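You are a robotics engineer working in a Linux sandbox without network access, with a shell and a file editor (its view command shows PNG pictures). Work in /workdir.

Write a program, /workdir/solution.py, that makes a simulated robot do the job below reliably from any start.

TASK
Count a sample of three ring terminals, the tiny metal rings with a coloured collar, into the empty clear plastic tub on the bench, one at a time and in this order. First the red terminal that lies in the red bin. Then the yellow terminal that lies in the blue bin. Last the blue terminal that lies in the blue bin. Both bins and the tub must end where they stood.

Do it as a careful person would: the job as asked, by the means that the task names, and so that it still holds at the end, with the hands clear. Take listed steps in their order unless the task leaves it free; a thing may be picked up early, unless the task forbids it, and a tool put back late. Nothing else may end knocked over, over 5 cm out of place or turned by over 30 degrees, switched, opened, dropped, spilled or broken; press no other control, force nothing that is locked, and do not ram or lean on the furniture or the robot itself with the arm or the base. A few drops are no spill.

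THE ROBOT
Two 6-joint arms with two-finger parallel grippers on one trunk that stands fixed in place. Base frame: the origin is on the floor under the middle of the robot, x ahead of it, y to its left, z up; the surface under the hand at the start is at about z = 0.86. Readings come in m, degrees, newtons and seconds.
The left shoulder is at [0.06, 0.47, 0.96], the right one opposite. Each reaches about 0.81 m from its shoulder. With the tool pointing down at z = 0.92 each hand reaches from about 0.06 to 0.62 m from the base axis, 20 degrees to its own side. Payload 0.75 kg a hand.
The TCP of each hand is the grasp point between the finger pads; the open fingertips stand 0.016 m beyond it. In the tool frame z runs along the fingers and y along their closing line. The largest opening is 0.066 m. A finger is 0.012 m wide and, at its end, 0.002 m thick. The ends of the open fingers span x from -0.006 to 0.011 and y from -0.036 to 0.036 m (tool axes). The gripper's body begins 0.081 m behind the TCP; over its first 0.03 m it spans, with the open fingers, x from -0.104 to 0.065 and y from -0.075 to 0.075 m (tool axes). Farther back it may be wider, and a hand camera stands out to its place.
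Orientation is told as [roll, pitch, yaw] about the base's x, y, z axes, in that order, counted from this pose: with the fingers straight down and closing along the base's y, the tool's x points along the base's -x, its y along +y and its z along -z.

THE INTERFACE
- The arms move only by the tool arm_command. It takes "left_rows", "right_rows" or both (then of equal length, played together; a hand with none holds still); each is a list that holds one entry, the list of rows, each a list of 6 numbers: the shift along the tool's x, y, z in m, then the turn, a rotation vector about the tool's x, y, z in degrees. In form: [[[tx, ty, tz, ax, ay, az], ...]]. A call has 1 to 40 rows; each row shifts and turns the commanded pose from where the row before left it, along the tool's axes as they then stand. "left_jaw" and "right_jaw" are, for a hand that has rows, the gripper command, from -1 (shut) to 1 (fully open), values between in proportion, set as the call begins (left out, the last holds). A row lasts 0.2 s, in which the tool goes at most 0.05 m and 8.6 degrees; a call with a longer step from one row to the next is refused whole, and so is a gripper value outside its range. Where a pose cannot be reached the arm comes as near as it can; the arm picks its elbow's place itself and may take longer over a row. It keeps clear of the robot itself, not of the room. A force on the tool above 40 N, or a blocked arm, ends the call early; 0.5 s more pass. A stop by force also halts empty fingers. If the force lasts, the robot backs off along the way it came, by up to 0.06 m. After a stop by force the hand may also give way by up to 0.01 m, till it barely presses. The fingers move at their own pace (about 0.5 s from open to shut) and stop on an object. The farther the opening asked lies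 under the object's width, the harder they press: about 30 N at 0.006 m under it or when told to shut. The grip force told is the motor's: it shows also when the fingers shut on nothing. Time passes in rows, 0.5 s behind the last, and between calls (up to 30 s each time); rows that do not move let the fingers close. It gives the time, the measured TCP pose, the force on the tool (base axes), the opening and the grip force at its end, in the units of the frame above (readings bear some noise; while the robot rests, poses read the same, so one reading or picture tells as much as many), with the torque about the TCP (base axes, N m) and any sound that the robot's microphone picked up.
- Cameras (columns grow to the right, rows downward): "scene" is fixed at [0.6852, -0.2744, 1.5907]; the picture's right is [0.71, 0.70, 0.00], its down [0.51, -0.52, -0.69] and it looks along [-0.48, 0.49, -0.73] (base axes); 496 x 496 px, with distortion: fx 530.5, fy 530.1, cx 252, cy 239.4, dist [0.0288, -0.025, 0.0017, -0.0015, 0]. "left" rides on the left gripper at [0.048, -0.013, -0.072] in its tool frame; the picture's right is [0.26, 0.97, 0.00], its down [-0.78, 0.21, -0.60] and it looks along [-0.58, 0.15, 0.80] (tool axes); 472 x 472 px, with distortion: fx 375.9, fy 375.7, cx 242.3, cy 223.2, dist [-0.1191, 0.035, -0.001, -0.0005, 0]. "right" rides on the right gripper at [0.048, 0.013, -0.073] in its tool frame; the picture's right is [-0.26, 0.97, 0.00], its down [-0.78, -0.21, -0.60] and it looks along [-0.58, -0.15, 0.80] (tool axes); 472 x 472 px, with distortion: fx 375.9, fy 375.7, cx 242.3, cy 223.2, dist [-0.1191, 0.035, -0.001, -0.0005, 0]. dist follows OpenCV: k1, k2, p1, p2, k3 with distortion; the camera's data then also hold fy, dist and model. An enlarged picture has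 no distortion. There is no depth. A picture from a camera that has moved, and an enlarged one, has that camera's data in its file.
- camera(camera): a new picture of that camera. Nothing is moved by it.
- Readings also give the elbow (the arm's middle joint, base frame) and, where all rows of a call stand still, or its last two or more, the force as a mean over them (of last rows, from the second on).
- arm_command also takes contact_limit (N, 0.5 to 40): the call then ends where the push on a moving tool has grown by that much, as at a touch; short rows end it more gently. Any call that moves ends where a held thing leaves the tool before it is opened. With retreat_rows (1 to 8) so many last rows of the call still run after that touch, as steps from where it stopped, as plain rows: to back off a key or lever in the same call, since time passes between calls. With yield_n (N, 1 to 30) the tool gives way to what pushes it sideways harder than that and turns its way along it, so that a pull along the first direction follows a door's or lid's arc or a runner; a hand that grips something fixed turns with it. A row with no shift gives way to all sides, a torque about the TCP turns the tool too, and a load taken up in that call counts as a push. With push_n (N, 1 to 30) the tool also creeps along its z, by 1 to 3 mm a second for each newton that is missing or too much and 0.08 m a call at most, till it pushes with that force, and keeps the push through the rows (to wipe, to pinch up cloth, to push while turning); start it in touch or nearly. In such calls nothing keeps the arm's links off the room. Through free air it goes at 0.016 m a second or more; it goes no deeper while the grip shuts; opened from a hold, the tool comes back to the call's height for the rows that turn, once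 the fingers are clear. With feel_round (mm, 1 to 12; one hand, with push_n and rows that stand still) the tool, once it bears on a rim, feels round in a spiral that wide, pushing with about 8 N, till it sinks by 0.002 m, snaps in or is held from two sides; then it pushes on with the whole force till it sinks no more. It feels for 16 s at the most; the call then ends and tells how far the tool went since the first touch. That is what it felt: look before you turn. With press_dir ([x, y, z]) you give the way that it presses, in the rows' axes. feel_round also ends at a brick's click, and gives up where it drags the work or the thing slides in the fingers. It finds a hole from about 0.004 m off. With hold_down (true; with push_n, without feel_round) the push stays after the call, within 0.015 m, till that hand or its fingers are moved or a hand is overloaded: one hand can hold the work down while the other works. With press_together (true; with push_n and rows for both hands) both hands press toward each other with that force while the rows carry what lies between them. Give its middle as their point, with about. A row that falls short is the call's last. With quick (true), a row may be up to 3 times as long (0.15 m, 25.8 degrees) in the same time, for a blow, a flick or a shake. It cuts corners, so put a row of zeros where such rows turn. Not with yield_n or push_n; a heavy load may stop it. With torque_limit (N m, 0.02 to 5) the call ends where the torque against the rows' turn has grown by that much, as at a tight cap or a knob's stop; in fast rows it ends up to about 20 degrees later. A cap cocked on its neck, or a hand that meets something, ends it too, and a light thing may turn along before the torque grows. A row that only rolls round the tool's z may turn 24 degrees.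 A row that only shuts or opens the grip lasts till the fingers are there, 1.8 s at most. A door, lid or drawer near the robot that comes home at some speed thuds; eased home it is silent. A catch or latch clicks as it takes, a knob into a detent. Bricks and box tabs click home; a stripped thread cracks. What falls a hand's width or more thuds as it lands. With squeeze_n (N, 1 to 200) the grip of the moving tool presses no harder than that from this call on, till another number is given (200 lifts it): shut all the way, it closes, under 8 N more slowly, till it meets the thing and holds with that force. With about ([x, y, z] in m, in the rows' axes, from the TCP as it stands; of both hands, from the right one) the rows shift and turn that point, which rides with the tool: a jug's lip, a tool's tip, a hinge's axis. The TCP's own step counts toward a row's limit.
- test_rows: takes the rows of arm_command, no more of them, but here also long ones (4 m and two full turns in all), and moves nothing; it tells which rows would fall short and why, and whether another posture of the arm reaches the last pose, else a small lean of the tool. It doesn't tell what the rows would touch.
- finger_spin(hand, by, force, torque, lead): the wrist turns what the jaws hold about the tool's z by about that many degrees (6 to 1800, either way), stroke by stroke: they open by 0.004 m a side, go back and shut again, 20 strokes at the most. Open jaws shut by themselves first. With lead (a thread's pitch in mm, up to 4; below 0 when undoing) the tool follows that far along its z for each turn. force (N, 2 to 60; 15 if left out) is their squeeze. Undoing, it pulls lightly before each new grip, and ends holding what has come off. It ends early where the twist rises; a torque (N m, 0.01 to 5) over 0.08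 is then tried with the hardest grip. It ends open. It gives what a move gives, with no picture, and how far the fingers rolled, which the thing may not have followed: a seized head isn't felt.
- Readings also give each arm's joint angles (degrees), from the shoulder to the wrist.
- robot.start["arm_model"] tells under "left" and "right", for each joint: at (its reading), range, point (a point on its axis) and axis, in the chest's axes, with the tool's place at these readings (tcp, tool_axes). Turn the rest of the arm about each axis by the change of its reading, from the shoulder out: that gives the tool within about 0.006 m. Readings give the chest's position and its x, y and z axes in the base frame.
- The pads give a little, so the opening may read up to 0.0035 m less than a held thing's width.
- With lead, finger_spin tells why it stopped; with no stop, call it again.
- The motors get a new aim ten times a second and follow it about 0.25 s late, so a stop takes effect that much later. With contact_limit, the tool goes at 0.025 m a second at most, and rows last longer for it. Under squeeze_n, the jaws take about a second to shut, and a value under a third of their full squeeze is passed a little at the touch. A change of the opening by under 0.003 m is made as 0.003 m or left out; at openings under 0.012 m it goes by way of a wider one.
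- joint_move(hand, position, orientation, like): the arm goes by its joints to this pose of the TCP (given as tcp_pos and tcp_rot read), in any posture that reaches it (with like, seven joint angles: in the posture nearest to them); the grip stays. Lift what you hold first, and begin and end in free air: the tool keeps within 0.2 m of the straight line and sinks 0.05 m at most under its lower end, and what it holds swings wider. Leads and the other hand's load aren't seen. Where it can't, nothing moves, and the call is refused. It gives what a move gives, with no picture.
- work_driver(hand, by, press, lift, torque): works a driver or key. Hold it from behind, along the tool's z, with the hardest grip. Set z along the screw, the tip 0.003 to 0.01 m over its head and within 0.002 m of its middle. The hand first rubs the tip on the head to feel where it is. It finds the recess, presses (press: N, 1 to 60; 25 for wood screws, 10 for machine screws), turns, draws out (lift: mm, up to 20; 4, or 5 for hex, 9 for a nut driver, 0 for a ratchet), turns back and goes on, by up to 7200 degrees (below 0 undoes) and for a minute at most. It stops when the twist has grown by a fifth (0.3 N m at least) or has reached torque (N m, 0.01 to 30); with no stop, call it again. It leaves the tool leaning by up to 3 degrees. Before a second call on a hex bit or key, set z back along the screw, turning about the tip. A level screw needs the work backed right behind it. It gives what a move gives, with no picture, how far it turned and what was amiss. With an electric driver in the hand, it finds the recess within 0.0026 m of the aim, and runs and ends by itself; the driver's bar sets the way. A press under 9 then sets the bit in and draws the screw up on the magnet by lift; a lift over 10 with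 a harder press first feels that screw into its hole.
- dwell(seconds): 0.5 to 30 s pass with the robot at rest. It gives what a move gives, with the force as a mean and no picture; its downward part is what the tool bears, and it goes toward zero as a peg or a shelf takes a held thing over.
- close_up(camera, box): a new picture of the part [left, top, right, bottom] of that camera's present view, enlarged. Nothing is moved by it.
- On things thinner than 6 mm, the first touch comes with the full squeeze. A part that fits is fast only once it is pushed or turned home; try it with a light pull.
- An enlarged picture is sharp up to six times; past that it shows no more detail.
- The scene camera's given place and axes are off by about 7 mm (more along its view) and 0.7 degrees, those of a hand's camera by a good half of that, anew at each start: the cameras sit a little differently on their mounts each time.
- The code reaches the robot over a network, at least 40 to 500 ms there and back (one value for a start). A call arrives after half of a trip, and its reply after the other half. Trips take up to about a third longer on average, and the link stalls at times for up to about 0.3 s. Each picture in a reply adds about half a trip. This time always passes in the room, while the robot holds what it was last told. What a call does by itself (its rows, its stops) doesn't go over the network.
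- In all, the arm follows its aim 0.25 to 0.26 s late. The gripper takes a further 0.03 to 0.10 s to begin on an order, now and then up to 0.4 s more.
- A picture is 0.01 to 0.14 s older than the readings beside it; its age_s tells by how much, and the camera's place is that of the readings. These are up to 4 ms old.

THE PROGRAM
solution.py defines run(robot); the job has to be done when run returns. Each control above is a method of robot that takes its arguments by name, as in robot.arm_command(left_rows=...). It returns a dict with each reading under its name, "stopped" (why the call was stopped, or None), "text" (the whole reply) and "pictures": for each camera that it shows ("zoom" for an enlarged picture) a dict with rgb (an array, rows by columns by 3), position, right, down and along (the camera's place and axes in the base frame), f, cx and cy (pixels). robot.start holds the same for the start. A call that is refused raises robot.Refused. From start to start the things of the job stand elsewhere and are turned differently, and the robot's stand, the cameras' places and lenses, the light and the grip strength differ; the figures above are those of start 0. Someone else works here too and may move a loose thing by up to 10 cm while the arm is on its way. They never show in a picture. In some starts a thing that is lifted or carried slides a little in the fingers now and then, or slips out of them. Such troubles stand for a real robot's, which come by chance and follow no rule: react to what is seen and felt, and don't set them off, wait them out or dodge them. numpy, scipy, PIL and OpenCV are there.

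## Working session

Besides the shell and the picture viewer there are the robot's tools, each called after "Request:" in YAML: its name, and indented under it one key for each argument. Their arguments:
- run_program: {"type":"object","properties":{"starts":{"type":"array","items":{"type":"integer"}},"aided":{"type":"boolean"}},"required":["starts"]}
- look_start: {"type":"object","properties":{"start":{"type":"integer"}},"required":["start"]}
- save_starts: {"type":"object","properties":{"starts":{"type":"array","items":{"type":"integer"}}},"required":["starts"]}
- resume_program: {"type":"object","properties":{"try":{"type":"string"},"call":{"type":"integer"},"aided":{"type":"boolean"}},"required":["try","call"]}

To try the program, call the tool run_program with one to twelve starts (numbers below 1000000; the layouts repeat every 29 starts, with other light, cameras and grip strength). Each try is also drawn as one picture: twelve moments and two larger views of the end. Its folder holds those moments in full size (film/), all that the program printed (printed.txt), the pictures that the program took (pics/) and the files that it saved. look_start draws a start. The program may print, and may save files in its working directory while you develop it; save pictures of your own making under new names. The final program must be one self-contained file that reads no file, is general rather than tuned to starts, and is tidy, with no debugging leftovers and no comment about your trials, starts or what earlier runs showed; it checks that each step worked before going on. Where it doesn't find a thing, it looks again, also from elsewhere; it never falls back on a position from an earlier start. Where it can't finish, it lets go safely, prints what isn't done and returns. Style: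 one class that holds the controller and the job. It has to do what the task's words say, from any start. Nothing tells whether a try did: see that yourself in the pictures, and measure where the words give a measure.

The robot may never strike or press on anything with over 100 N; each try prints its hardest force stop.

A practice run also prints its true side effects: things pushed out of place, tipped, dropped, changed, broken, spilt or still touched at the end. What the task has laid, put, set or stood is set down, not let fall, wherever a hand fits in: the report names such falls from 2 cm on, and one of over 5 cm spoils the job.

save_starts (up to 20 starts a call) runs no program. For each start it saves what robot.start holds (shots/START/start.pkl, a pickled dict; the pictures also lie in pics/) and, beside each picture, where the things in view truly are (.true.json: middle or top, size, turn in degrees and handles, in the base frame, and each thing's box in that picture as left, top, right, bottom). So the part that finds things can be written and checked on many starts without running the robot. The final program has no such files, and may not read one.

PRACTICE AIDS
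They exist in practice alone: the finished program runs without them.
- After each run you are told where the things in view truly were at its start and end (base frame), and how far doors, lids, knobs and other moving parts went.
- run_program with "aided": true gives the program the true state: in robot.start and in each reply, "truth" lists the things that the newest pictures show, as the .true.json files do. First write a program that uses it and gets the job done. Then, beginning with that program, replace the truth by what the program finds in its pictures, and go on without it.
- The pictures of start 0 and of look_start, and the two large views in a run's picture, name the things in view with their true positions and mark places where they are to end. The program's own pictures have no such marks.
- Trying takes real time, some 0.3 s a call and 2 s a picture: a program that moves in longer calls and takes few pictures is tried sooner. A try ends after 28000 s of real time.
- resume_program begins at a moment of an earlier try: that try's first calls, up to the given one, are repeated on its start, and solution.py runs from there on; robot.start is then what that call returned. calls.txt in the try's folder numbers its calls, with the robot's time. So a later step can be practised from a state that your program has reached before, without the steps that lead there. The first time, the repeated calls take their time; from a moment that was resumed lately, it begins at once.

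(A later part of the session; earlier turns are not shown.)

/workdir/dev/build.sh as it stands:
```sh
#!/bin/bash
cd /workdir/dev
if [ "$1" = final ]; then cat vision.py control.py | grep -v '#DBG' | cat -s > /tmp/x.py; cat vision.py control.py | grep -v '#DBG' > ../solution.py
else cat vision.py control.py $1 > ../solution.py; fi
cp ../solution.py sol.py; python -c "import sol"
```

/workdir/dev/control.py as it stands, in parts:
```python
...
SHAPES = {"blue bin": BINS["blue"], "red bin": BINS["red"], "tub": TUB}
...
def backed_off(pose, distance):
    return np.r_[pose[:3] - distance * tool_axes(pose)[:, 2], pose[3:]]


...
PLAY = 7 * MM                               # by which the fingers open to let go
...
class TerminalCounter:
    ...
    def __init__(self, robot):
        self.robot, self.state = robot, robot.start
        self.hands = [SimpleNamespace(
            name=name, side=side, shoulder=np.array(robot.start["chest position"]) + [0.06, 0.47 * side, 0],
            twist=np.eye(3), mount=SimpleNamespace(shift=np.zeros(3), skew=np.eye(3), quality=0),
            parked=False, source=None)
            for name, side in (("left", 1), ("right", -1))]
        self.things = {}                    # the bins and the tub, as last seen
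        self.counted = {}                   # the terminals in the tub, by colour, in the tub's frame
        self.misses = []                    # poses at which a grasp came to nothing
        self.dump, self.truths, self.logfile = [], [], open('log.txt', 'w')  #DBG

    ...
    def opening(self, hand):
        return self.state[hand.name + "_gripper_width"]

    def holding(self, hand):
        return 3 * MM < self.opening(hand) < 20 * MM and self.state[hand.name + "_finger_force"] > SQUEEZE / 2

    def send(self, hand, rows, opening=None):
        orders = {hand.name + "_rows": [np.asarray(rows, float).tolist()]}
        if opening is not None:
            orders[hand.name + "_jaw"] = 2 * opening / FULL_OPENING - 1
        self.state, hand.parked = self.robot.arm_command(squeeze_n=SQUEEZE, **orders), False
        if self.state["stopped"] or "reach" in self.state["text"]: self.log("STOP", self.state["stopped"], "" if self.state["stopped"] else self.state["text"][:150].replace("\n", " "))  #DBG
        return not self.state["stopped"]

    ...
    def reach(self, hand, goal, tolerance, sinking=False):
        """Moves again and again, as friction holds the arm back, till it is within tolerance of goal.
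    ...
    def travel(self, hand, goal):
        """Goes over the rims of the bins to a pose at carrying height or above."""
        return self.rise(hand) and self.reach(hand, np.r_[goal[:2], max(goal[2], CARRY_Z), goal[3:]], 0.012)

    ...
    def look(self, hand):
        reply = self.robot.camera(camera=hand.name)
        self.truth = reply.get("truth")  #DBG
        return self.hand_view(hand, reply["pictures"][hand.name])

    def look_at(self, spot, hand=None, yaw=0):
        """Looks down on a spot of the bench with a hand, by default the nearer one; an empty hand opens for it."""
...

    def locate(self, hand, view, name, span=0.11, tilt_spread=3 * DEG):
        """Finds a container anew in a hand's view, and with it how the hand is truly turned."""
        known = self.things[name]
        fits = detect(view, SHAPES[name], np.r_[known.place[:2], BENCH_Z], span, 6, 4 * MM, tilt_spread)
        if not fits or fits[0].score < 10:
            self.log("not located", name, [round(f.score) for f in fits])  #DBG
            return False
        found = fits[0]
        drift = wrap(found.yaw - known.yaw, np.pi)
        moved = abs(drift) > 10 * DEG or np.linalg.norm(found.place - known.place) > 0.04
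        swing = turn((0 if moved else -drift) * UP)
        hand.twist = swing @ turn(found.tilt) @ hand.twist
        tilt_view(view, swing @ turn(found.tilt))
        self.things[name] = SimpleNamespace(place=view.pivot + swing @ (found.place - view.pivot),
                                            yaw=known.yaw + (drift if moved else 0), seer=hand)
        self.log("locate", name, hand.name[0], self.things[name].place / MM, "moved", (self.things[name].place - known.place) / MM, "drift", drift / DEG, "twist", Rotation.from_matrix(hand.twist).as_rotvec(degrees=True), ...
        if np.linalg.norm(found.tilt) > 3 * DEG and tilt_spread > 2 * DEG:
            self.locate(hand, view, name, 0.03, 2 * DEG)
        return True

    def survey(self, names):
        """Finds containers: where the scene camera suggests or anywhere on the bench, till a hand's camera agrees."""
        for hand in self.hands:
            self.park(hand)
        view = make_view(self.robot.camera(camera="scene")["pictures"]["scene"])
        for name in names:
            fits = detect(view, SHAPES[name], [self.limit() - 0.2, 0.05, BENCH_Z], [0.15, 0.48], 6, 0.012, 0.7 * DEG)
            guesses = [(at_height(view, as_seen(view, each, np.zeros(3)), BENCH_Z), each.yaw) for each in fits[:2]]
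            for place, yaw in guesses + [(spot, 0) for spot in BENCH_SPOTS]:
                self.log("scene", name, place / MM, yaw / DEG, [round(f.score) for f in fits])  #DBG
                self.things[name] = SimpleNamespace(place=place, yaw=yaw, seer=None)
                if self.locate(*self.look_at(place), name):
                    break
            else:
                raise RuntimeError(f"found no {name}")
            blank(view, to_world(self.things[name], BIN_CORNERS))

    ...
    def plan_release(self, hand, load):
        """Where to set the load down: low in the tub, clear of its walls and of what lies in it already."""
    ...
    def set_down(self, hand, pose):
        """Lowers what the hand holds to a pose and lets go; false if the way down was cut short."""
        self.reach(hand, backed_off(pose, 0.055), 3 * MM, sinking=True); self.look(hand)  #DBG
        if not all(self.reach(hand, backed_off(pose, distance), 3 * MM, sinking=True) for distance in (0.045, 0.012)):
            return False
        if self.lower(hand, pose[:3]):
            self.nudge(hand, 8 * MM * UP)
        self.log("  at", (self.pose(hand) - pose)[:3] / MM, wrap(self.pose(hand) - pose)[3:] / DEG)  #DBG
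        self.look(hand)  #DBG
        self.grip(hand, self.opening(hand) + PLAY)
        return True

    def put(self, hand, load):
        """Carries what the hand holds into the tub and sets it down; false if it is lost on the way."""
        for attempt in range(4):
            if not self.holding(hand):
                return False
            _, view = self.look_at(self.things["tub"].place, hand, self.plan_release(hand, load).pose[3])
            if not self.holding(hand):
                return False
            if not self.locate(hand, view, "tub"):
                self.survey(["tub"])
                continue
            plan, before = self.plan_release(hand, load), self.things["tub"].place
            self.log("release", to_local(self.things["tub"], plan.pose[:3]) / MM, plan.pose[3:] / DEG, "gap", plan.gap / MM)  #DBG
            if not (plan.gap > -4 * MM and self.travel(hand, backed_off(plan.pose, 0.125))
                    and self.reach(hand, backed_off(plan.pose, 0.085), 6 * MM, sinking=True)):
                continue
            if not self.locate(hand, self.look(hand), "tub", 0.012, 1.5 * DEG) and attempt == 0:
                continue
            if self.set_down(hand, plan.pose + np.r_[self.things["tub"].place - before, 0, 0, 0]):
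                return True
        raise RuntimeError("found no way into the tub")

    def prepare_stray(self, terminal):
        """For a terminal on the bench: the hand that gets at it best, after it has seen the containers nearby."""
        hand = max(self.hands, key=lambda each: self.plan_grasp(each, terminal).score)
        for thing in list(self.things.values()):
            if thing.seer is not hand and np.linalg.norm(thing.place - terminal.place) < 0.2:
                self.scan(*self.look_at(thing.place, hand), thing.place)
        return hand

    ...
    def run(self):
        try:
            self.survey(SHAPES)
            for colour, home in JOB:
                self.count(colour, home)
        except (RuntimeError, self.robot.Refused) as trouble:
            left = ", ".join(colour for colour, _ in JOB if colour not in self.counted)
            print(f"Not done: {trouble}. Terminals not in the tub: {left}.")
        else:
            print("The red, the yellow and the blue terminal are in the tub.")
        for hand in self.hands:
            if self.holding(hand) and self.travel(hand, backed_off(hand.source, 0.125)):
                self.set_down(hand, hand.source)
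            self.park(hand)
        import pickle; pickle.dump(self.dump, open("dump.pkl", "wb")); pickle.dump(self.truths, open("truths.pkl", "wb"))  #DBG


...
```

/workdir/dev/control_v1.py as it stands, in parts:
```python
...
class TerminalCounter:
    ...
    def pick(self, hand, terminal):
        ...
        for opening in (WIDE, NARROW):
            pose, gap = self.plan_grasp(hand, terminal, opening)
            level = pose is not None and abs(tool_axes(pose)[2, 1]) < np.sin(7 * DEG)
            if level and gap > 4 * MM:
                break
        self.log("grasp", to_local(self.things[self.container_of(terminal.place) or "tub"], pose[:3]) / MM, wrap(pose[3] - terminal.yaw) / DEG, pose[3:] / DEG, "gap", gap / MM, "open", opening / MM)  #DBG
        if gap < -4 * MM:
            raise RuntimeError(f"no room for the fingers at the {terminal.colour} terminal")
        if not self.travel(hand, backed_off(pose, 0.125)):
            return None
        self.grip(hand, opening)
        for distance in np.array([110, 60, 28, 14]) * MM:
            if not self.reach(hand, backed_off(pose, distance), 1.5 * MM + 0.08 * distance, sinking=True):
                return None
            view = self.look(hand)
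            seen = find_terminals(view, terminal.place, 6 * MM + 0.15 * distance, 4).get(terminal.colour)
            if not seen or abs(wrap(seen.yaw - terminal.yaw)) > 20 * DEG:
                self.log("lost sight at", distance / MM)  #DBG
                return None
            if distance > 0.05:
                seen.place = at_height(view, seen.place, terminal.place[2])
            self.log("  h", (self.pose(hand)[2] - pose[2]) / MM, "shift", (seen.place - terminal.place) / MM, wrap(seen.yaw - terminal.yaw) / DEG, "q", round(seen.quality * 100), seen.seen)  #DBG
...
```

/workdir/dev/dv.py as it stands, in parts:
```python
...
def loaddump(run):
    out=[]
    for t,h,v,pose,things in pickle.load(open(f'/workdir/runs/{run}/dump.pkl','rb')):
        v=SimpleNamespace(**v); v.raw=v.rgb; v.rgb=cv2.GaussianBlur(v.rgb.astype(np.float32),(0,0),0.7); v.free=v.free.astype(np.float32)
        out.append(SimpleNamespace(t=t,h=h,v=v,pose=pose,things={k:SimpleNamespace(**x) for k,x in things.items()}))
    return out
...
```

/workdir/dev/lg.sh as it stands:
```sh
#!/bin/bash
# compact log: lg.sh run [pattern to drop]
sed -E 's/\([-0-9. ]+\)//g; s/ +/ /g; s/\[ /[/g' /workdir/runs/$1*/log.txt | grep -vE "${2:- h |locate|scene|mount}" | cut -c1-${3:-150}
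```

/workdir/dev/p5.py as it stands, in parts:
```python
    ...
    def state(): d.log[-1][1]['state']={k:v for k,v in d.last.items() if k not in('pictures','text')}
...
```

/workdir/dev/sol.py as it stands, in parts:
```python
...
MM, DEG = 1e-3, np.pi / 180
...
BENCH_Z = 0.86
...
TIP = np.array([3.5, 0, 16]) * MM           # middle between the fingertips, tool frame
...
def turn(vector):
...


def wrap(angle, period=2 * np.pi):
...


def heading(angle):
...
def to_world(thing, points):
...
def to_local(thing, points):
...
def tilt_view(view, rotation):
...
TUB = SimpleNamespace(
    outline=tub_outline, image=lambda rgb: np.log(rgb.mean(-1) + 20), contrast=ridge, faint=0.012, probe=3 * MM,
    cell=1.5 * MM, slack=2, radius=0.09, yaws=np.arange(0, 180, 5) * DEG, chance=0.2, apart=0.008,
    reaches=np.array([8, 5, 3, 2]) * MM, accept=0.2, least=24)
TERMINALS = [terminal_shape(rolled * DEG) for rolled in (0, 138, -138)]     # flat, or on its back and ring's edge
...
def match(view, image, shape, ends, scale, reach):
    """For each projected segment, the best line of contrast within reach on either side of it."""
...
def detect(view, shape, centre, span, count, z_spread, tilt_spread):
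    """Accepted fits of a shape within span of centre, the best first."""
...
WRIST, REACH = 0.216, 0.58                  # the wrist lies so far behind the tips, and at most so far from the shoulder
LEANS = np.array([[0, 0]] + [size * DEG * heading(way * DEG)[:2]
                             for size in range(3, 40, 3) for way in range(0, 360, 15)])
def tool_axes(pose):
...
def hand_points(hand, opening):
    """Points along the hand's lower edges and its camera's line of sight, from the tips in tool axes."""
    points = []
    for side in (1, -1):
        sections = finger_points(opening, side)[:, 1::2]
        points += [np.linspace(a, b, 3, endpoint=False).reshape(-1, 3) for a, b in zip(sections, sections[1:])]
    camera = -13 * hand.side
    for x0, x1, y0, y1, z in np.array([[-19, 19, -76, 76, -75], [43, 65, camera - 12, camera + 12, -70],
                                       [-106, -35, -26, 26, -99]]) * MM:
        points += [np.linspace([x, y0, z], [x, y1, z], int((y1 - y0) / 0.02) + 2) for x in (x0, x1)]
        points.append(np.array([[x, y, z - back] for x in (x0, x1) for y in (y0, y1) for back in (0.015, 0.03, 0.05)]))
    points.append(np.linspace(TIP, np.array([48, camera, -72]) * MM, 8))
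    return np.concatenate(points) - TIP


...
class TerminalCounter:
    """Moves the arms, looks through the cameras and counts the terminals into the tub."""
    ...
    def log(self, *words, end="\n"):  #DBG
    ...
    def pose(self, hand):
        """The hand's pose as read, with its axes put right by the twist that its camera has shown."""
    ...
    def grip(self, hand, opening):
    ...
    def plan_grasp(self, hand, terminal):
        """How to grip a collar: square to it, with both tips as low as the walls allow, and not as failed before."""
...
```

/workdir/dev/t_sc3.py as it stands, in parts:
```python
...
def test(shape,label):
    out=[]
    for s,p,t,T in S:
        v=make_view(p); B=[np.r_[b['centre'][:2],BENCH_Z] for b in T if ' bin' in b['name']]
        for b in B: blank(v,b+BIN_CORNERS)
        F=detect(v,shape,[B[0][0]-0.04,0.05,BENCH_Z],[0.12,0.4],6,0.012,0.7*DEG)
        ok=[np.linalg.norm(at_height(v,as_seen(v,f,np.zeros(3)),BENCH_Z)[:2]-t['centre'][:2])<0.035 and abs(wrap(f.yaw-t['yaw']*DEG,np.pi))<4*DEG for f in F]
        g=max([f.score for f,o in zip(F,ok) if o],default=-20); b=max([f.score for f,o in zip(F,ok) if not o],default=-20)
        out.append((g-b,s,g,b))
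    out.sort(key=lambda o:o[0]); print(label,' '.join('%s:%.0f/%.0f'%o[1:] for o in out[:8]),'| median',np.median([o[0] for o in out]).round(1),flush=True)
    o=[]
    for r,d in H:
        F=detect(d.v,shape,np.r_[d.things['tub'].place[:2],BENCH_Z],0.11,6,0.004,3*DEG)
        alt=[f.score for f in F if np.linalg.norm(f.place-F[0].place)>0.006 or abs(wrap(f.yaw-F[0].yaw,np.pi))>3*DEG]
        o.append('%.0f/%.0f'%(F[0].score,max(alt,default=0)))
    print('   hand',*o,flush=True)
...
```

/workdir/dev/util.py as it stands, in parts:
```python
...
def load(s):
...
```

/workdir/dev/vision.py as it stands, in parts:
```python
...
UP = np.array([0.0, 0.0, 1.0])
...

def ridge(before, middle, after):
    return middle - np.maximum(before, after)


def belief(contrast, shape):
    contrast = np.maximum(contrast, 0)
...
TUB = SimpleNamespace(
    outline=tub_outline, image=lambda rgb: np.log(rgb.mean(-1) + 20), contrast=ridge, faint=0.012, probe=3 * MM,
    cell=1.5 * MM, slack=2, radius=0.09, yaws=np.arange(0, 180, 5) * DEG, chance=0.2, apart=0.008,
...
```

View /workdir/m.png

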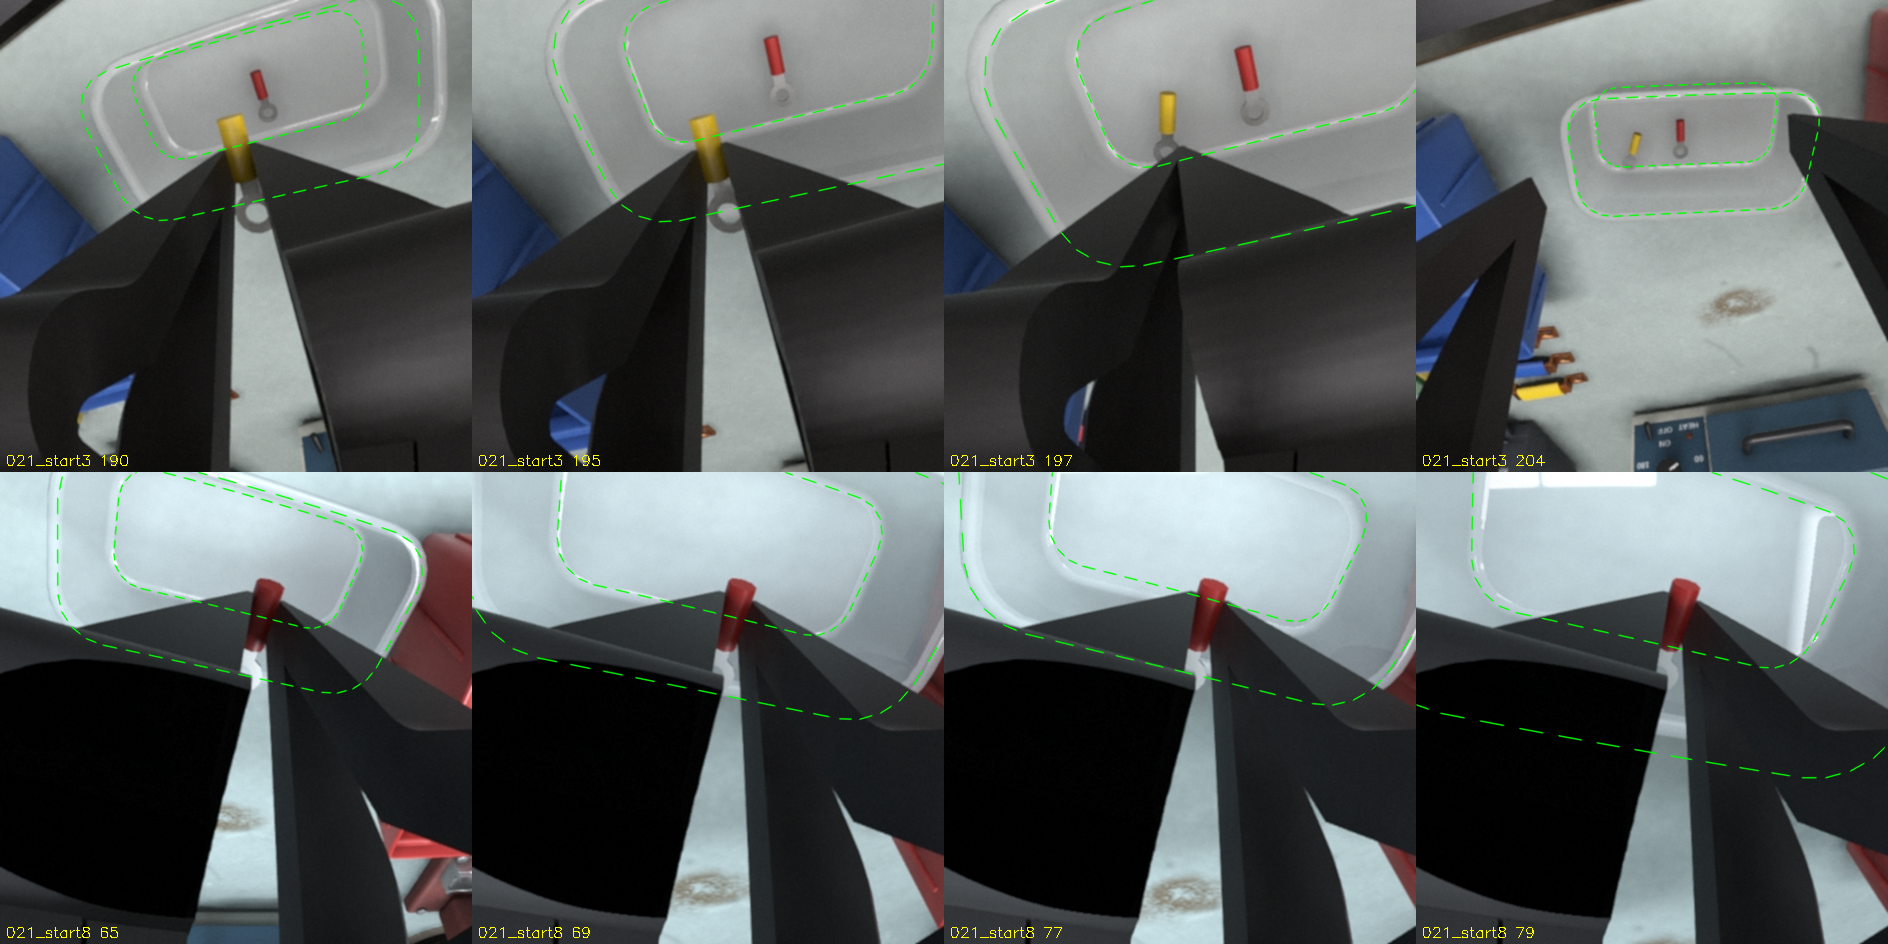

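```bash
cd /workdir/dev; cat > t_shut.py <<'E'
import re,copy
from dv import *
import sol
def collect(run):
    D=loaddump(run); T=pickle.load(open(f'/workdir/runs/{run}/truths.pkl','rb'))
    L=[]
    for l in open(f'/workdir/runs/{run}/log.txt'):
        m=re.match(r'(\d+) locate (.*) ([lr]) \[.*twist \[(.*?)\] s (\d+) (\d+)',l)
        if m: L.append((int(m[1]),m[2],m[3],np.array(m[4].split(),float),int(m[5]),int(m[6])))
    out=[]
    for d,tr in zip(D,T):
        if tr is None: continue
        tr=sum(tr.values(),[]) if isinstance(tr,dict) else tr
        tub=[t for t in tr if 'tub' in t['name']]
        if not tub or 'tub' not in d.things or np.linalg.norm((d.things['tub'].place-d.pose[:3])[:2])>0.13: continue
        d.true=SimpleNamespace(place=np.r_[tub[0]['centre'][:2],BENCH_Z],yaw=tub[0]['yaw']*DEG)
        held=[t for t in tr if 'terminal' in t['name'] and np.linalg.norm(t['centre']-d.pose[:3])<0.03 and t['centre'][2]>0.895]
        before=[x for x in L if x[2]==d.h[0] and x[0]<round(d.t)]
        if not before: continue
        cur=turn(before[-1][3]*DEG); ref=turn([x for x in before if 'bin' in x[1]][-1][3]*DEG)
        tilt_view(d.v,ref@cur.T); d.axes=ref@cur.T@tool_axes(d.pose); d.run=run; d.held=bool(held); d.ref=ref
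        if held:
            t=held[0]; ring=heading((t['yaw']+90)*DEG); ring=d.axes[:,0]*np.sign(ring@d.axes[:,0])
            d.tip=np.array(t['centre'])-0.006*ring+0.003*d.axes[:,2]
        out.append(d)
    return out
def evaluate(D,shape,z,tilt,verbose=False):
    rows=[]
    for d in D:
        F=detect(d.v,shape,np.r_[d.things['tub'].place[:2],BENCH_Z],0.11,6,z,tilt)
        if not F: rows.append((d,None,None,0,0)); continue
        f=F[0]; alt=max([g.score for g in F if np.linalg.norm(g.place-f.place)>0.008 or abs(wrap(g.yaw-f.yaw,np.pi))>4*DEG],default=0)
        f.yaw=d.true.yaw+wrap(f.yaw-d.true.yaw,np.pi)
        e=(to_local(f,d.pose[:3])-to_local(d.true,d.tip))*1e3 if d.held else np.zeros(3)
        rows.append((d,f,e,f.score,alt))
        if verbose: print(d.run,d.h[0],'%.0f h%.0f'%(d.t,(d.pose[2]-BENCH_Z)*1e3),e,f.tilt[:2]/DEG,'s %.0f/%.0f n%d'%(f.score,alt,f.seen))
    return rows
def summary(label,rows):
    o=label
    for nm,lo,hi in(('hi',0.115,1),('mid',0.08,0.115),('lo',0,0.08)):
        R=[r for r in rows if r[0].held and lo<r[0].pose[2]-BENCH_Z<=hi]
        if not R: continue
        E=np.array([np.hypot(*r[2][:2]) if r[1] else 99 for r in R]); Z=np.array([abs(r[2][2]) if r[1] else 99 for r in R]); S=np.array([r[3] for r in R]); A=np.array([r[3]-r[4] for r in R])
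        o+=' | %s n%d err %.1f/%.1f/%.0f z %.1f s %.0f/%.0f m %.0f/%.0f'%(nm,len(R),np.median(E),np.percentile(E,90),E.max(),np.percentile(Z,90),S.min(),np.median(S),A.min(),np.median(A))
    R=[r for r in rows if not r[0].held and r[0].pose[2]>0.98]
    if R:
        Tt=np.array([np.linalg.norm(r[1].tilt)/DEG if r[1] else 99 for r in R]); S=np.array([r[3] for r in R]); A=np.array([r[3]-r[4] for r in R])
        o+=' | open n%d tilt %.1f/%.1f s %.0f/%.0f m %.0f'%(len(R),np.median(Tt),Tt.max(),S.min(),np.median(S),A.min())
    print(o,flush=True)
V=lambda **k:SimpleNamespace(**{**vars(TUB),'accept':0,**k})
def mk(w,cap): return lambda b,m,a:m-np.maximum(b,a)+w*np.abs(a-b)*np.exp(-np.abs(a-b)/cap)
RUNS=['021_start%d'%s for s in(3,4,5,6,7,8,9,16)]
def data(): return [d for r in RUNS for d in collect(r)]
if __name__=='__main__':
    D=data()
    summary('base',evaluate([d for d in D if d.held and d.pose[2]>0.975],V(),0.004,1*DEG,True))
E
time python t_shut.py
```

```text
021_start3 l 70 h141 [ 0.4 -4.7  0.6] [ 0.6 -1. ] s 23/9 n58
021_start3 l 78 h136 [ 1.  -2.9  1. ] [0.8 0.5] s 17/9 n51
021_start3 r 190 h140 [-0.3  0.7  3.2] [ 0.4 -0.9] s 28/14 n54
021_start3 r 249 h136 [ 0.  -2.9  2.6] [ 0.5 -1.1] s 29/15 n56
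021_start4 l 60 h141 [ 0.7 -3.8  1.9] [-1.1 -0.4] s 25/13 n59
021_start5 l 62 h139 [0.2 4.  1.4] [-2.1  1. ] s 16/7 n51
021_start5 l 68 h125 [-0.6  1.8  1.6] [-0.1 -0.5] s 12/8 n47
021_start5 r 141 h139 [-0.6  2.2  3.5] [-3.3  1.1] s 20/10 n54
021_start5 r 212 h134 [ 1.9 -1.5  1.4] [0.2 0.7] s 23/11 n64
021_start6 l 94 h140 [1.  0.  4.6] [-0.3  0.3] s 35/13 n71
021_start6 r 175 h135 [-3.1 -5.4  1. ] [ 2.3 -1.1] s 20/10 n70
021_start6 r 256 h140 [ 1.1 -0.1  2. ] [-0. -1.] s 24/9 n57
021_start7 l 72 h140 [1.  3.8 1.6] [-1.4 -0.6] s 23/11 n58
021_start7 r 172 h137 [1.5 0.4 1. ] [ 1.5 -0.6] s 22/13 n56
021_start7 r 240 h140 [ 1.7 -4.   2.5] [ 1.1 -0.3] s 20/11 n55
021_start8 l 65 h135 [-0.6  2.7  4.8] [ 0.  -0.2] s 15/7 n36
021_start8 l 72 h128 [-1.9  2.8  5.3] [-0.  -0.5] s 14/10 n40
021_start8 r 153 h138 [0.  1.1 1.4] [-0.1 -1.2] s 20/10 n41
021_start8 r 229 h136 [-0.1  2.7  0.6] [-0.1 -1.6] s 19/14 n39
021_start8 r 243 h132 [-1.1 -1.8 -1.4] [0.5 0.3] s 13/9 n40
021_start9 l 68 h139 [-0.7  1.8  4.2] [0.4 0.3] s 40/15 n70
021_start9 r 151 h136 [0.2 2.6 2.2] [ 0.4 -0.1] s 35/18 n63
021_start9 r 226 h133 [0.1 1.7 2.1] [0.4 0. ] s 35/18 n60
021_start16 l 64 h139 [ 0.9 -4.6  1.8] [-3.1  1. ] s 15/8 n47
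021_start16 r 146 h130 [-2.7  3.   2. ] [ 1.4 -0.6] s 20/8 n71
021_start16 r 217 h129 [-1.6  3.8  1.1] [1. 0.] s 19/15 n69
base | hi n26 err 2.7/4.5/6 z 4.4 s 12/20 m 4/10
real	0m10.053s
user	0m9.701s
sys	0m0.465s
```

```bash
cd /workdir/dev; sed -i 's/-0.006\*ring/-0.0045*ring/' t_shut.py; cat > t_shut2.py <<'E'
from t_shut import *
D=data()
def cap(w,c): return lambda b,m,a:m-np.maximum(b,a)+w*np.minimum(np.abs(a-b),c)
def mean(b,m,a): return m-(a+b)/2
opts={'base':V(),'m.4/.2f15':V(contrast=mk(.4,.2),faint=0.015),'m.4/.2f12':V(contrast=mk(.4,.2)),'m.7/.1f12':V(contrast=mk(.7,.1)),'f8':V(faint=0.008),'p2':V(probe=2*MM),'p2f8':V(probe=2*MM,faint=0.008),'p4':V(probe=4*MM),
'c.4/.04':V(contrast=cap(.4,.04)),'p2m':V(probe=2*MM,contrast=mk(.4,.2))}
for k in sys.argv[1:]:
    n,t=k.split(':'); summary(k,evaluate(D,opts[n],0.003,float(t)*DEG))
E
(python t_shut2.py base:1 base:0.4 m.4/.2f15:0.6 m.4/.2f12:0.6 m.7/.1f12:0.6 > /tmp/a.txt &  python t_shut2.py f8:0.6 p2:0.6 p2f8:0.6 p4:0.6 c.4/.04:0.6 p2m:0.6 > /tmp/b.txt; wait); cat /tmp/a.txt /tmp/b.txt
```

```text
base:1 | hi n26 err 4.2/5.8/7 z 4.2 s 12/20 m 3/11 | mid n26 err 3.9/25.2/99 z 4.4 s 0/12 m 0/7 | lo n21 err 6.7/99.0/99 z 99.0 s 0/6 m 0/4 | open n30 tilt 0.9/2.4 s 11/35 m 0
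base:0.4 | hi n26 err 3.4/4.8/6 z 4.3 s 12/20 m 4/10 | mid n26 err 3.6/25.4/99 z 4.6 s 0/12 m 0/7 | lo n21 err 6.6/99.0/99 z 99.0 s -0/6 m -0/4 | open n30 tilt 0.5/1.3 s 9/34 m 3
m.4/.2f15:0.6 | hi n26 err 3.7/5.4/6 z 4.1 s 15/22 m 0/10 | mid n26 err 3.7/25.2/99 z 4.1 s 0/13 m 0/7 | lo n21 err 5.9/99.0/99 z 99.0 s 0/6 m 0/4 | open n30 tilt 0.7/1.9 s 14/33 m 4
m.4/.2f12:0.6 | hi n26 err 3.8/5.4/6 z 4.1 s 15/25 m 1/10 | mid n26 err 3.6/34.1/99 z 4.1 s 0/15 m 0/7 | lo n21 err 6.2/99.0/99 z 99.0 s 0/8 m 0/4 | open n30 tilt 0.7/1.9 s 15/36 m 6
m.7/.1f12:0.6 | hi n26 err 3.8/5.5/7 z 3.5 s 15/24 m 4/12 | mid n26 err 3.4/16.2/34 z 3.7 s 3/15 m 1/7 | lo n21 err 10.1/99.0/99 z 99.0 s 0/8 m 0/3 | open n30 tilt 0.7/1.9 s 15/36 m 6
f8:0.6 | hi n26 err 3.4/5.2/7 z 4.2 s 14/23 m 3/11 | mid n26 err 3.8/16.0/99 z 4.2 s 0/14 m 0/8 | lo n21 err 7.9/99.0/99 z 99.0 s 0/7 m 0/4 | open n30 tilt 0.7/2.0 s 13/39 m 5
p2:0.6 | hi n26 err 3.3/5.0/6 z 3.9 s 12/17 m 5/10 | mid n26 err 3.5/38.1/99 z 4.7 s 0/13 m 0/8 | lo n21 err 4.5/99.0/99 z 99.0 s 0/6 m 0/3 | open n30 tilt 0.6/2.1 s 4/27 m 4
p2f8:0.6 | hi n26 err 3.4/5.0/6 z 4.0 s 13/22 m 5/12 | mid n26 err 3.3/27.9/99 z 4.7 s 0/15 m 0/8 | lo n21 err 6.1/61.9/99 z 6.2 s 0/8 m 0/4 | open n30 tilt 0.7/2.1 s 8/33 m 6
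p4:0.6 | hi n26 err 3.6/5.7/6 z 4.7 s 12/21 m 2/10 | mid n26 err 4.3/48.4/99 z 6.1 s 0/13 m 0/6 | lo n21 err 8.5/99.0/99 z 99.0 s -1/5 m -1/1 | open n30 tilt 0.6/1.6 s 13/35 m 4
c.4/.04:0.6 | hi n26 err 3.5/5.3/7 z 4.2 s 15/23 m 1/11 | mid n26 err 3.6/16.6/99 z 4.2 s 0/15 m 0/7 | lo n21 err 6.9/99.0/99 z 99.0 s 0/7 m 0/3 | open n30 tilt 0.7/1.9 s 14/36 m 9
p2m:0.6 | hi n26 err 3.3/4.5/6 z 4.1 s 13/21 m 3/10 | mid n26 err 3.3/19.9/99 z 4.4 s -0/14 m -0/8 | lo n21 err 5.8/47.5/62 z 4.9 s 1/8 m 1/3 | open n30 tilt 0.5/2.2 s 14/29 m 8
```

```bash
cd /workdir/dev; cat t_plan.py; python - <<'E'
s=open('control.py').read()
old=s[s.index("        points.append(np.array([[x, y, z - back]"):s.index("    points.append(np.linspace(TIP")]
s=s.replace(old,'''        points.append(np.array([[x, y, z - back] for x in (x0, x1) for y in (y0, y1) for back in BACKS]))
''')
s=s.replace('''"""Points along the hand's lower edges and its camera's line of sight, from the tips in tool axes."""''',
'''"""Points along the hand's lower edges, their way in and the camera's line of sight, from the tips in tool axes."""''')
s=s.replace("LEANS = np.array(","BACKS = np.arange(10, 100, 10) * MM\nLEANS = np.array(")
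open('control.py','w').write(s)
E
./build.sh
cat > t_map.py <<'E'
import sys,time
from sol import *
from util import load
d,tr=load(4)
def setup(bx=0.37,by=-0.17):
    c=TerminalCounter(SimpleNamespace(start=d))
    c.things={'blue bin':SimpleNamespace(place=np.array([bx,by,.86]),yaw=0,seer=None),'red bin':SimpleNamespace(place=np.array([bx,by+.44,.86]),yaw=0,seer=None),'tub':SimpleNamespace(place=np.array([bx-.05,by+.22,.86]),yaw=0,seer=None)}
    return c
def fits(b,t,m=0.5*MM):
    p=to_local(b,to_world(t,np.array([[-8,-3,0],[-8,3,0],[25,0,0],[19,6,0],[19,-6,0],[23,4,0],[23,-4,0]])*MM))
    return np.all(np.abs(p[:,0])<87*MM-m) and np.all(np.abs(p[:,1])<67.5*MM-m)
if __name__=='__main__':
  c=setup(); b=c.things['blue bin']; h=c.hands[1]
  for yaw in map(float,sys.argv[1:]):
    print('yaw',yaw); t0=time.time(); n=0
    for y in (-60,-56,-50,-40,0,50,58):
        o='%4d'%y
        for x in(-77,-70,-60,-45,0,40,58):
            t=SimpleNamespace(place=b.place+np.array([x,y,4])*MM,yaw=yaw*DEG,shape=TERMINALS[0])
            if not fits(b,t): o+=' |'+' '*21; continue
            p=c.plan_grasp(h,t); n+=1; ax=tool_axes(p.pose)
            o+=' |%s%2.0f y%4.0f L%2.0f r%2.0f g%3.0f'%('LA'[p.grip.turn==0],p.grip.opening/MM,wrap(p.pose[3]-t.yaw)/DEG,np.linalg.norm(p.pose[4:])/DEG,np.arcsin(abs(ax[2,1]))/DEG,p.gap/MM)
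        print(o,flush=True)
    print('s/plan',(time.time()-t0)/n)
E
(python t_map.py 0 > /tmp/a.txt & python t_map.py 20 > /tmp/b.txt; wait); cat /tmp/a.txt /tmp/b.txt
```

```text
from sol import *
from util import load
import time
np.set_printoptions(precision=0,suppress=True,linewidth=200)
for s in range(20):
    d,tr=load(s); T=sum(tr.values(),[])
    c=TerminalCounter(SimpleNamespace(start=d))
    for n,k,o in(('tub','tub',0),('red bin','REJ',90),('blue bin','COUNT',90)):
        t=[t for t in T if k in t['name']][0]; c.things[n]=SimpleNamespace(place=np.r_[t['centre'][:2],.86],yaw=(t['yaw']+o)*DEG)
    load_=np.array([[8,-3,.7],[8,3,.7],[-23,-5,.7],[-23,5,.7]])*MM; o=''; t0=time.time()
    for col,h in(('r',0),('y',1),('b',1)):
        p,g=c.plan_release(c.hands[h],load_); l=to_local(c.things['tub'],p[:3]); c.counted[col]=l
        o+=f" | {l[:2]*1e3} roll{roll(c.hands[h],p)/DEG:.0f} lean{p[4:]/DEG} gap{g*1e3:.0f}"
    print(s,o,'%.1f'%(time.time()-t0))
yaw 0.0
 -60 |A13 y-170 L36 r20 g  0 |L22 y-100 L36 r12 g  1 |L22 y-100 L33 r 3 g  2 |L27 y -90 L18 r 0 g  3 |L27 y -90 L21 r 0 g  4 |L27 y -90 L21 r 5 g  5 |L22 y -90 L30 r14 g  3
 -56 |A13 y-170 L33 r18 g  3 |A13 y-170 L33 r18 g  3 |L27 y-110 L33 r 5 g  4 |L27 y -90 L21 r 5 g  9 |L27 y -90 L18 r 0 g  7 |L27 y -90 L18 r 5 g  7 |A13 y -10 L33 r18 g  3
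 -50 |A13 y  10 L27 r15 g  5 |A13 y   0 L21 r18 g  5 |A13 y   0 L18 r17 g  5 |L27 y-100 L24 r 2 g 10 |L27 y -90 L15 r 0 g  7 |L27 y -90 L15 r 4 g  7 |A13 y -20 L30 r12 g  4
 -40 |A13 y   0 L21 r10 g  7 |A13 y   0 L15 r11 g  7 |A13 y   0 L 9 r 9 g  6 |L27 y  90 L12 r 3 g  8 |L27 y -90 L 6 r 0 g  8 |L27 y -90 L 6 r 3 g  6 |A13 y   0 L18 r 9 g  6
   0 |A18 y   0 L 9 r 0 g  3 |A18 y   0 L 6 r 0 g  7 |A18 y   0 L 3 r 0 g  9 |A18 y   0 L 0 r 0 g 12 |A18 y   0 L 0 r 0 g 12 |A18 y   0 L 0 r 0 g 12 |A18 y   0 L 9 r 0 g  5
  50 |A13 y -10 L27 r15 g  5 |A13 y 160 L30 r12 g  4 |L22 y 110 L30 r 5 g  5 |L27 y 100 L24 r 2 g 10 |L27 y  90 L15 r 0 g  7 |L27 y  90 L15 r 4 g  7 |A13 y  20 L30 r12 g  4
  58 |A13 y 160 L36 r14 g  1 |A13 y 160 L36 r14 g  1 |L22 y 100 L27 r 9 g  5 |L27 y  90 L18 r 0 g  3 |L27 y  90 L21 r 0 g  6 |L27 y  90 L18 r 5 g  5 |A13 y  20 L36 r14 g  1
s/plan 3.5461523776151695
yaw 20.0
 -60 |A13 y-180 L36 r14 g  0 |A13 y   0 L30 r19 g  0 |L22 y-110 L24 r12 g  3 |L22 y-110 L21 r 0 g  4 |L27 y-110 L21 r 0 g  4 |L27 y-110 L21 r 5 g  4 |L22 y-100 L27 r 9 g -0
 -56 |A13 y-180 L33 r13 g  2 |A13 y-180 L33 r13 g  2 |A13 y   0 L27 r17 g  2 |L27 y-110 L18 r 5 g  7 |L27 y-110 L21 r 0 g  8 |L27 y-110 L18 r 5 g  7 |A13 y -20 L24 r21 g  3
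 -50 |A13 y -10 L24 r13 g  4 |A13 y-180 L30 r12 g  5 |A13 y  10 L24 r12 g  3 |L27 y-110 L15 r 4 g  8 |L27 y-100 L24 r 2 g 10 |L27 y -80 L30 r 0 g  6 |A13 y -20 L18 r16 g  4
 -40 |A18 y -10 L21 r 7 g  3 |A18 y   0 L21 r 9 g  5 |A13 y   0 L18 r 8 g  6 |L27 y  70 L12 r 3 g  8 |L27 y -90 L18 r 2 g  9 |L27 y -90 L18 r 3 g  6 |A18 y -20 L12 r 8 g  4
   0 |A18 y -20 L 9 r 0 g  2 |A18 y -20 L 6 r 0 g  7 |A18 y   0 L 6 r 1 g  8 |A18 y   0 L 0 r 0 g 12 |A18 y   0 L 0 r 0 g 12 |A18 y -10 L 3 r 0 g 10 |A18 y -20 L 9 r 0 g  5
  50 |A13 y -20 L24 r17 g  4 |A13 y -20 L21 r18 g  5 |L22 y  90 L30 r 5 g  5 |L27 y  80 L24 r 2 g 10 |L27 y  70 L15 r 0 g  7 |L27 y  70 L15 r 4 g  7 |A13 y  20 L33 r 3 g  4
  58 |                      |                      |                      |                      |                      |                      |                     
s/plan 3.467802848134722
```

```bash
cd /workdir/dev; python - <<'E'
s=open('t_sc3.py').read()
s=s.replace("opts={","def cap(w,c): return lambda b,m,a:m-np.maximum(b,a)+w*np.minimum(np.abs(a-b),c)\nopts={'m.7/.1f12':V(contrast=mk(.7,.1)),'m.7/.1f15':V(contrast=mk(.7,.1),faint=0.015),'c.4/.04':V(contrast=cap(.4,.04)),'c.4/.04f15':V(contrast=cap(.4,.04),faint=0.015),")
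s=s.replace("    o=[]\n    for r,d in H:","    return\n    for r,d in H:")
open('t_sc3.py','w').write(s)
E
(python t_sc3.py base m.7/.1f12 m.7/.1f15 > /tmp/a.txt & python t_sc3.py c.4/.04 c.4/.04f15 m.4/.2f15 > /tmp/b.txt; wait); cat /tmp/a.txt /tmp/b.txt
```

```text
base 63:7/3 0:11/6 65:12/4 42:9/0 70:14/5 15:14/6 68:16/7 19:12/3 | median 14.4
m.7/.1f12 38:12/9 68:16/11 r15:13/4 62:21/11 63:19/8 65:19/8 58:20/9 46:23/11 | median 18.3
m.7/.1f15 38:14/7 34:20/13 62:16/8 r15:10/1 65:16/6 68:18/8 58:17/7 46:19/9 | median 17.3
c.4/.04 38:14/9 68:15/9 r15:9/1 19:17/8 3:17/7 62:18/8 63:15/5 65:17/6 | median 17.0
c.4/.04f15 r15:7/3 68:13/6 65:14/5 62:14/5 63:12/3 15:16/6 38:12/2 58:15/4 | median 15.7
m.4/.2f15 r15:8/2 62:15/7 19:15/7 46:17/8 65:14/4 38:12/2 11:20/10 42:14/3 | median 16.0
```

```bash
cd /workdir/dev; python - <<'E'
s=open('vision.py').read()
s=s.replace('''def ridge(before, middle, after):
    return middle - np.maximum(before, after)
''','''def ridge(before, middle, after):
    """A bright line; a slight step between its sides counts as well, but not a strong one."""
    rise = np.abs(after - before)
    return middle - np.maximum(before, after) + 0.7 * rise * np.exp(-rise / 0.1)
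''')
s=s.replace("contrast=ridge, faint=0.012","contrast=ridge, faint=0.014")
open('vision.py','w').write(s)
s=open('control.py').read()
a=s.index("    def locate(self"); b=s.index("    def survey(self")
s=s[:a]+'''    def locate(self, hand, view, name):
        """Finds a container anew in a hand's view, and with it how the hand is truly turned.

        The faint tub tells little about that, so there the twist that a bin has shown counts for more.
        """
        known = self.things[name]
        doubt = 0.6 * DEG if name == "tub" and hand.gauged else 3 * DEG
        fits = detect(view, SHAPES[name], np.r_[known.place[:2], BENCH_Z], 0.11, 6, 3 * MM, doubt)
        if not fits or fits[0].score < 10:
            self.log("not located", name, [round(f.score) for f in fits])  #DBG
            return False
        found = fits[0]
        drift = wrap(found.yaw - known.yaw, np.pi)
        moved = abs(drift) > 10 * DEG or np.linalg.norm(found.place - known.place) > 0.04
        swing = turn((0 if moved else -drift) * UP)
        hand.twist, hand.gauged = swing @ turn(found.tilt) @ hand.twist, True
        tilt_view(view, swing @ turn(found.tilt))
        self.things[name] = SimpleNamespace(place=view.pivot + swing @ (found.place - view.pivot),
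                                            yaw=known.yaw + (drift if moved else 0), seer=hand)
        self.log("locate", name, hand.name[0], self.things[name].place / MM, "moved", (self.things[name].place - known.place) / MM, "drift", drift / DEG, "twist", Rotation.from_matrix(hand.twist).as_rotvec(degrees=True), "s", round(found.score), found.seen)  #DBG
        return True

'''+s[b:]
s=s.replace("parked=False, source=None","gauged=False, parked=False, source=None")
a=s.index("    def put(self"); b=s.index("    def prepare_stray")
s=s[:a]+'''    def put(self, hand, load):
        """Carries what the hand holds into the tub and sets it down; false if it is lost on the way."""
        for _ in range(4):
            _, view = self.look_at(self.things["tub"].place, hand, self.plan_release(hand, load).pose[3])
            if self.holding(hand) and self.locate(hand, view, "tub"):
                plan = self.plan_release(hand, load)
                self.log("release", to_local(self.things["tub"], plan.pose[:3]) / MM, plan.pose[3:] / DEG, "gap", plan.gap / MM)  #DBG
                if plan.gap > -4 * MM and self.set_down(hand, plan.pose):
                    return True
            elif self.holding(hand):
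                self.survey(["tub"])
            if not self.holding(hand):
                return False
        raise RuntimeError("found no way into the tub")

'''+s[b:]
s=s.replace('''        self.reach(hand, backed_off(pose, 0.055), 3 * MM, sinking=True); self.look(hand)  #DBG
        if not all(self.reach(hand, backed_off(pose, distance), 3 * MM, sinking=True) for distance in (0.045, 0.012)):
            return False
''','''        if not self.travel(hand, backed_off(pose, 0.125)):
            return False
        for distance in np.array([85, 45, 12]) * MM:
            if not self.reach(hand, backed_off(pose, distance), 2 * MM + 0.04 * distance, sinking=True):
                return False
''')
s=s.replace('''        self.look(hand)  #DBG
        self.grip(hand, self.opening(hand) + PLAY)''','''        self.grip(hand, self.opening(hand) + PLAY)''')
s=s.replace('''            if self.holding(hand) and self.travel(hand, backed_off(hand.source, 0.125)):
''','''            if self.holding(hand):
''')
s=s.replace('''self.log("STOP", self.state["stopped"], ""''','''self.log("STOP", np.array(self.state[hand.name + "_force"]), self.pose(hand)[:3] / MM, (self.state["stopped"] or "")[:90], ""''')
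open('control.py','w').write(s)
E
./lg.sh 018_start2 'locate|scene|mount' 170 | head -30; python dv.py 018_start2:68,75,77,86,97,99,101,110
```

```text
36 scan l [363.9 263.2] red [356. 264. 864.] 2 r0 q60 red [276. 294. 864.] 84 r0 q33? red [277. 320. 864.] 92 r-138 q36?
36 grasp [-5.2 -0.3 4. ] 0.0 [2.4 0. 0. ] gap 12.5 open 18.0 score 9.7
48 h 112.9 shift [3.3 2.7 0. ] -2.4 r 0.0 q 62 48
51 h 57.5 shift [0. 1. 0.] 0.7 r 0.0 q 66 48
53 lost sight at 20.0
61 scan l [363.5 264.1] red [300. 304. 864.] -21 r0 q55 red [277. 327. 864.] -85 r0 q36? red [284. 367. 860.] -95 r-138 q31?
61 grasp [-62.4 38.2 7.2] 0.0 [-21.4 14.8 14.8] gap 5.9 open 18.0 score -2.3
75 h 108.0 shift [3.1 2.9 0. ] -3.2 r 0.0 q 62 48
77 lost sight at 55.0
83 scan l [364.4 263.9] red [304. 301. 867.] -22 r0 q51 red [280. 303. 867.] 83 r0 q36? red [286. 354. 860.] -98 r0 q36?
83 grasp [-61.1 38.5 7.2] 0.0 [-21.8 14.8 14.8] gap 6.2 open 18.0 score -6.8
97 h 106.4 shift [2.2 4.2 0. ] -3.5 r 0.0 q 61 48
99 h 51.3 shift [-2.4 -0.8 0. ] -7.7 r 138.0 q 37 48
101 lost sight at 20.0
110 scan l [367.2 260.9] red [300. 304. 864.] -22 r0 q53 red [278. 348. 860.] -94 r0 q39? red [275. 292. 860.] 86 r0 q31?
110 grasp [-62.3 38.4 6.5] -160.0 [177.6 10.6 10.6] gap 9.6 open 13.0 score -6.5
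130 h 109.9 shift [3.2 -0.6 0. ] -2.6 r 0.0 q 70 48
132 h 51.6 shift [0.7 0.1 0. ] 0.6 r 0.0 q 71 48
134 h 19.7 shift [0.4 0.4 0. ] 0.3 r 0.0 q 79 43
140 at [0.6 -0.5 -2.5] [-0.1 -0.1 -0.1]142 grip 6.0
157 release [28. 0. 11.1] [-0.1 0. 0. ] gap 12.1
169 at [-0.5 0.4 0.5] [0.1 -0. -0. ]
181 scan l [327.7 -4.9] red [333. 22. 862.] 178 r0 q44
193 scan r [362.3 -170.4] yellow [355. -191. 866.] -1 r0 q66 blue [355. -150. 866.] -2 r0 q60 blue [277. -156. 866.] 87 r0 q36?
193 grasp [-5.8 -20.4 4. ] 0.0 [-0.9 0. 0. ] gap 12.5 open 18.0 score 9.6
205 h 111.8 shift [3.5 1. 0. ] -0.1 r 0.0 q 67 48
207 h 56.6 shift [0.4 -0.5 0. ] -0.7 r 0.0 q 70 48
209 h 20.1 shift [0.8 0.1 -0.8] -0.5 r 0.0 q 67 44
216 at [-0.5 -0.8 0. ] [-0.2 -0.1 0.1]218 grip 6.0
228 release [-28. 3. 6.1] [-0.1 0. 0. ] gap 10.5
```

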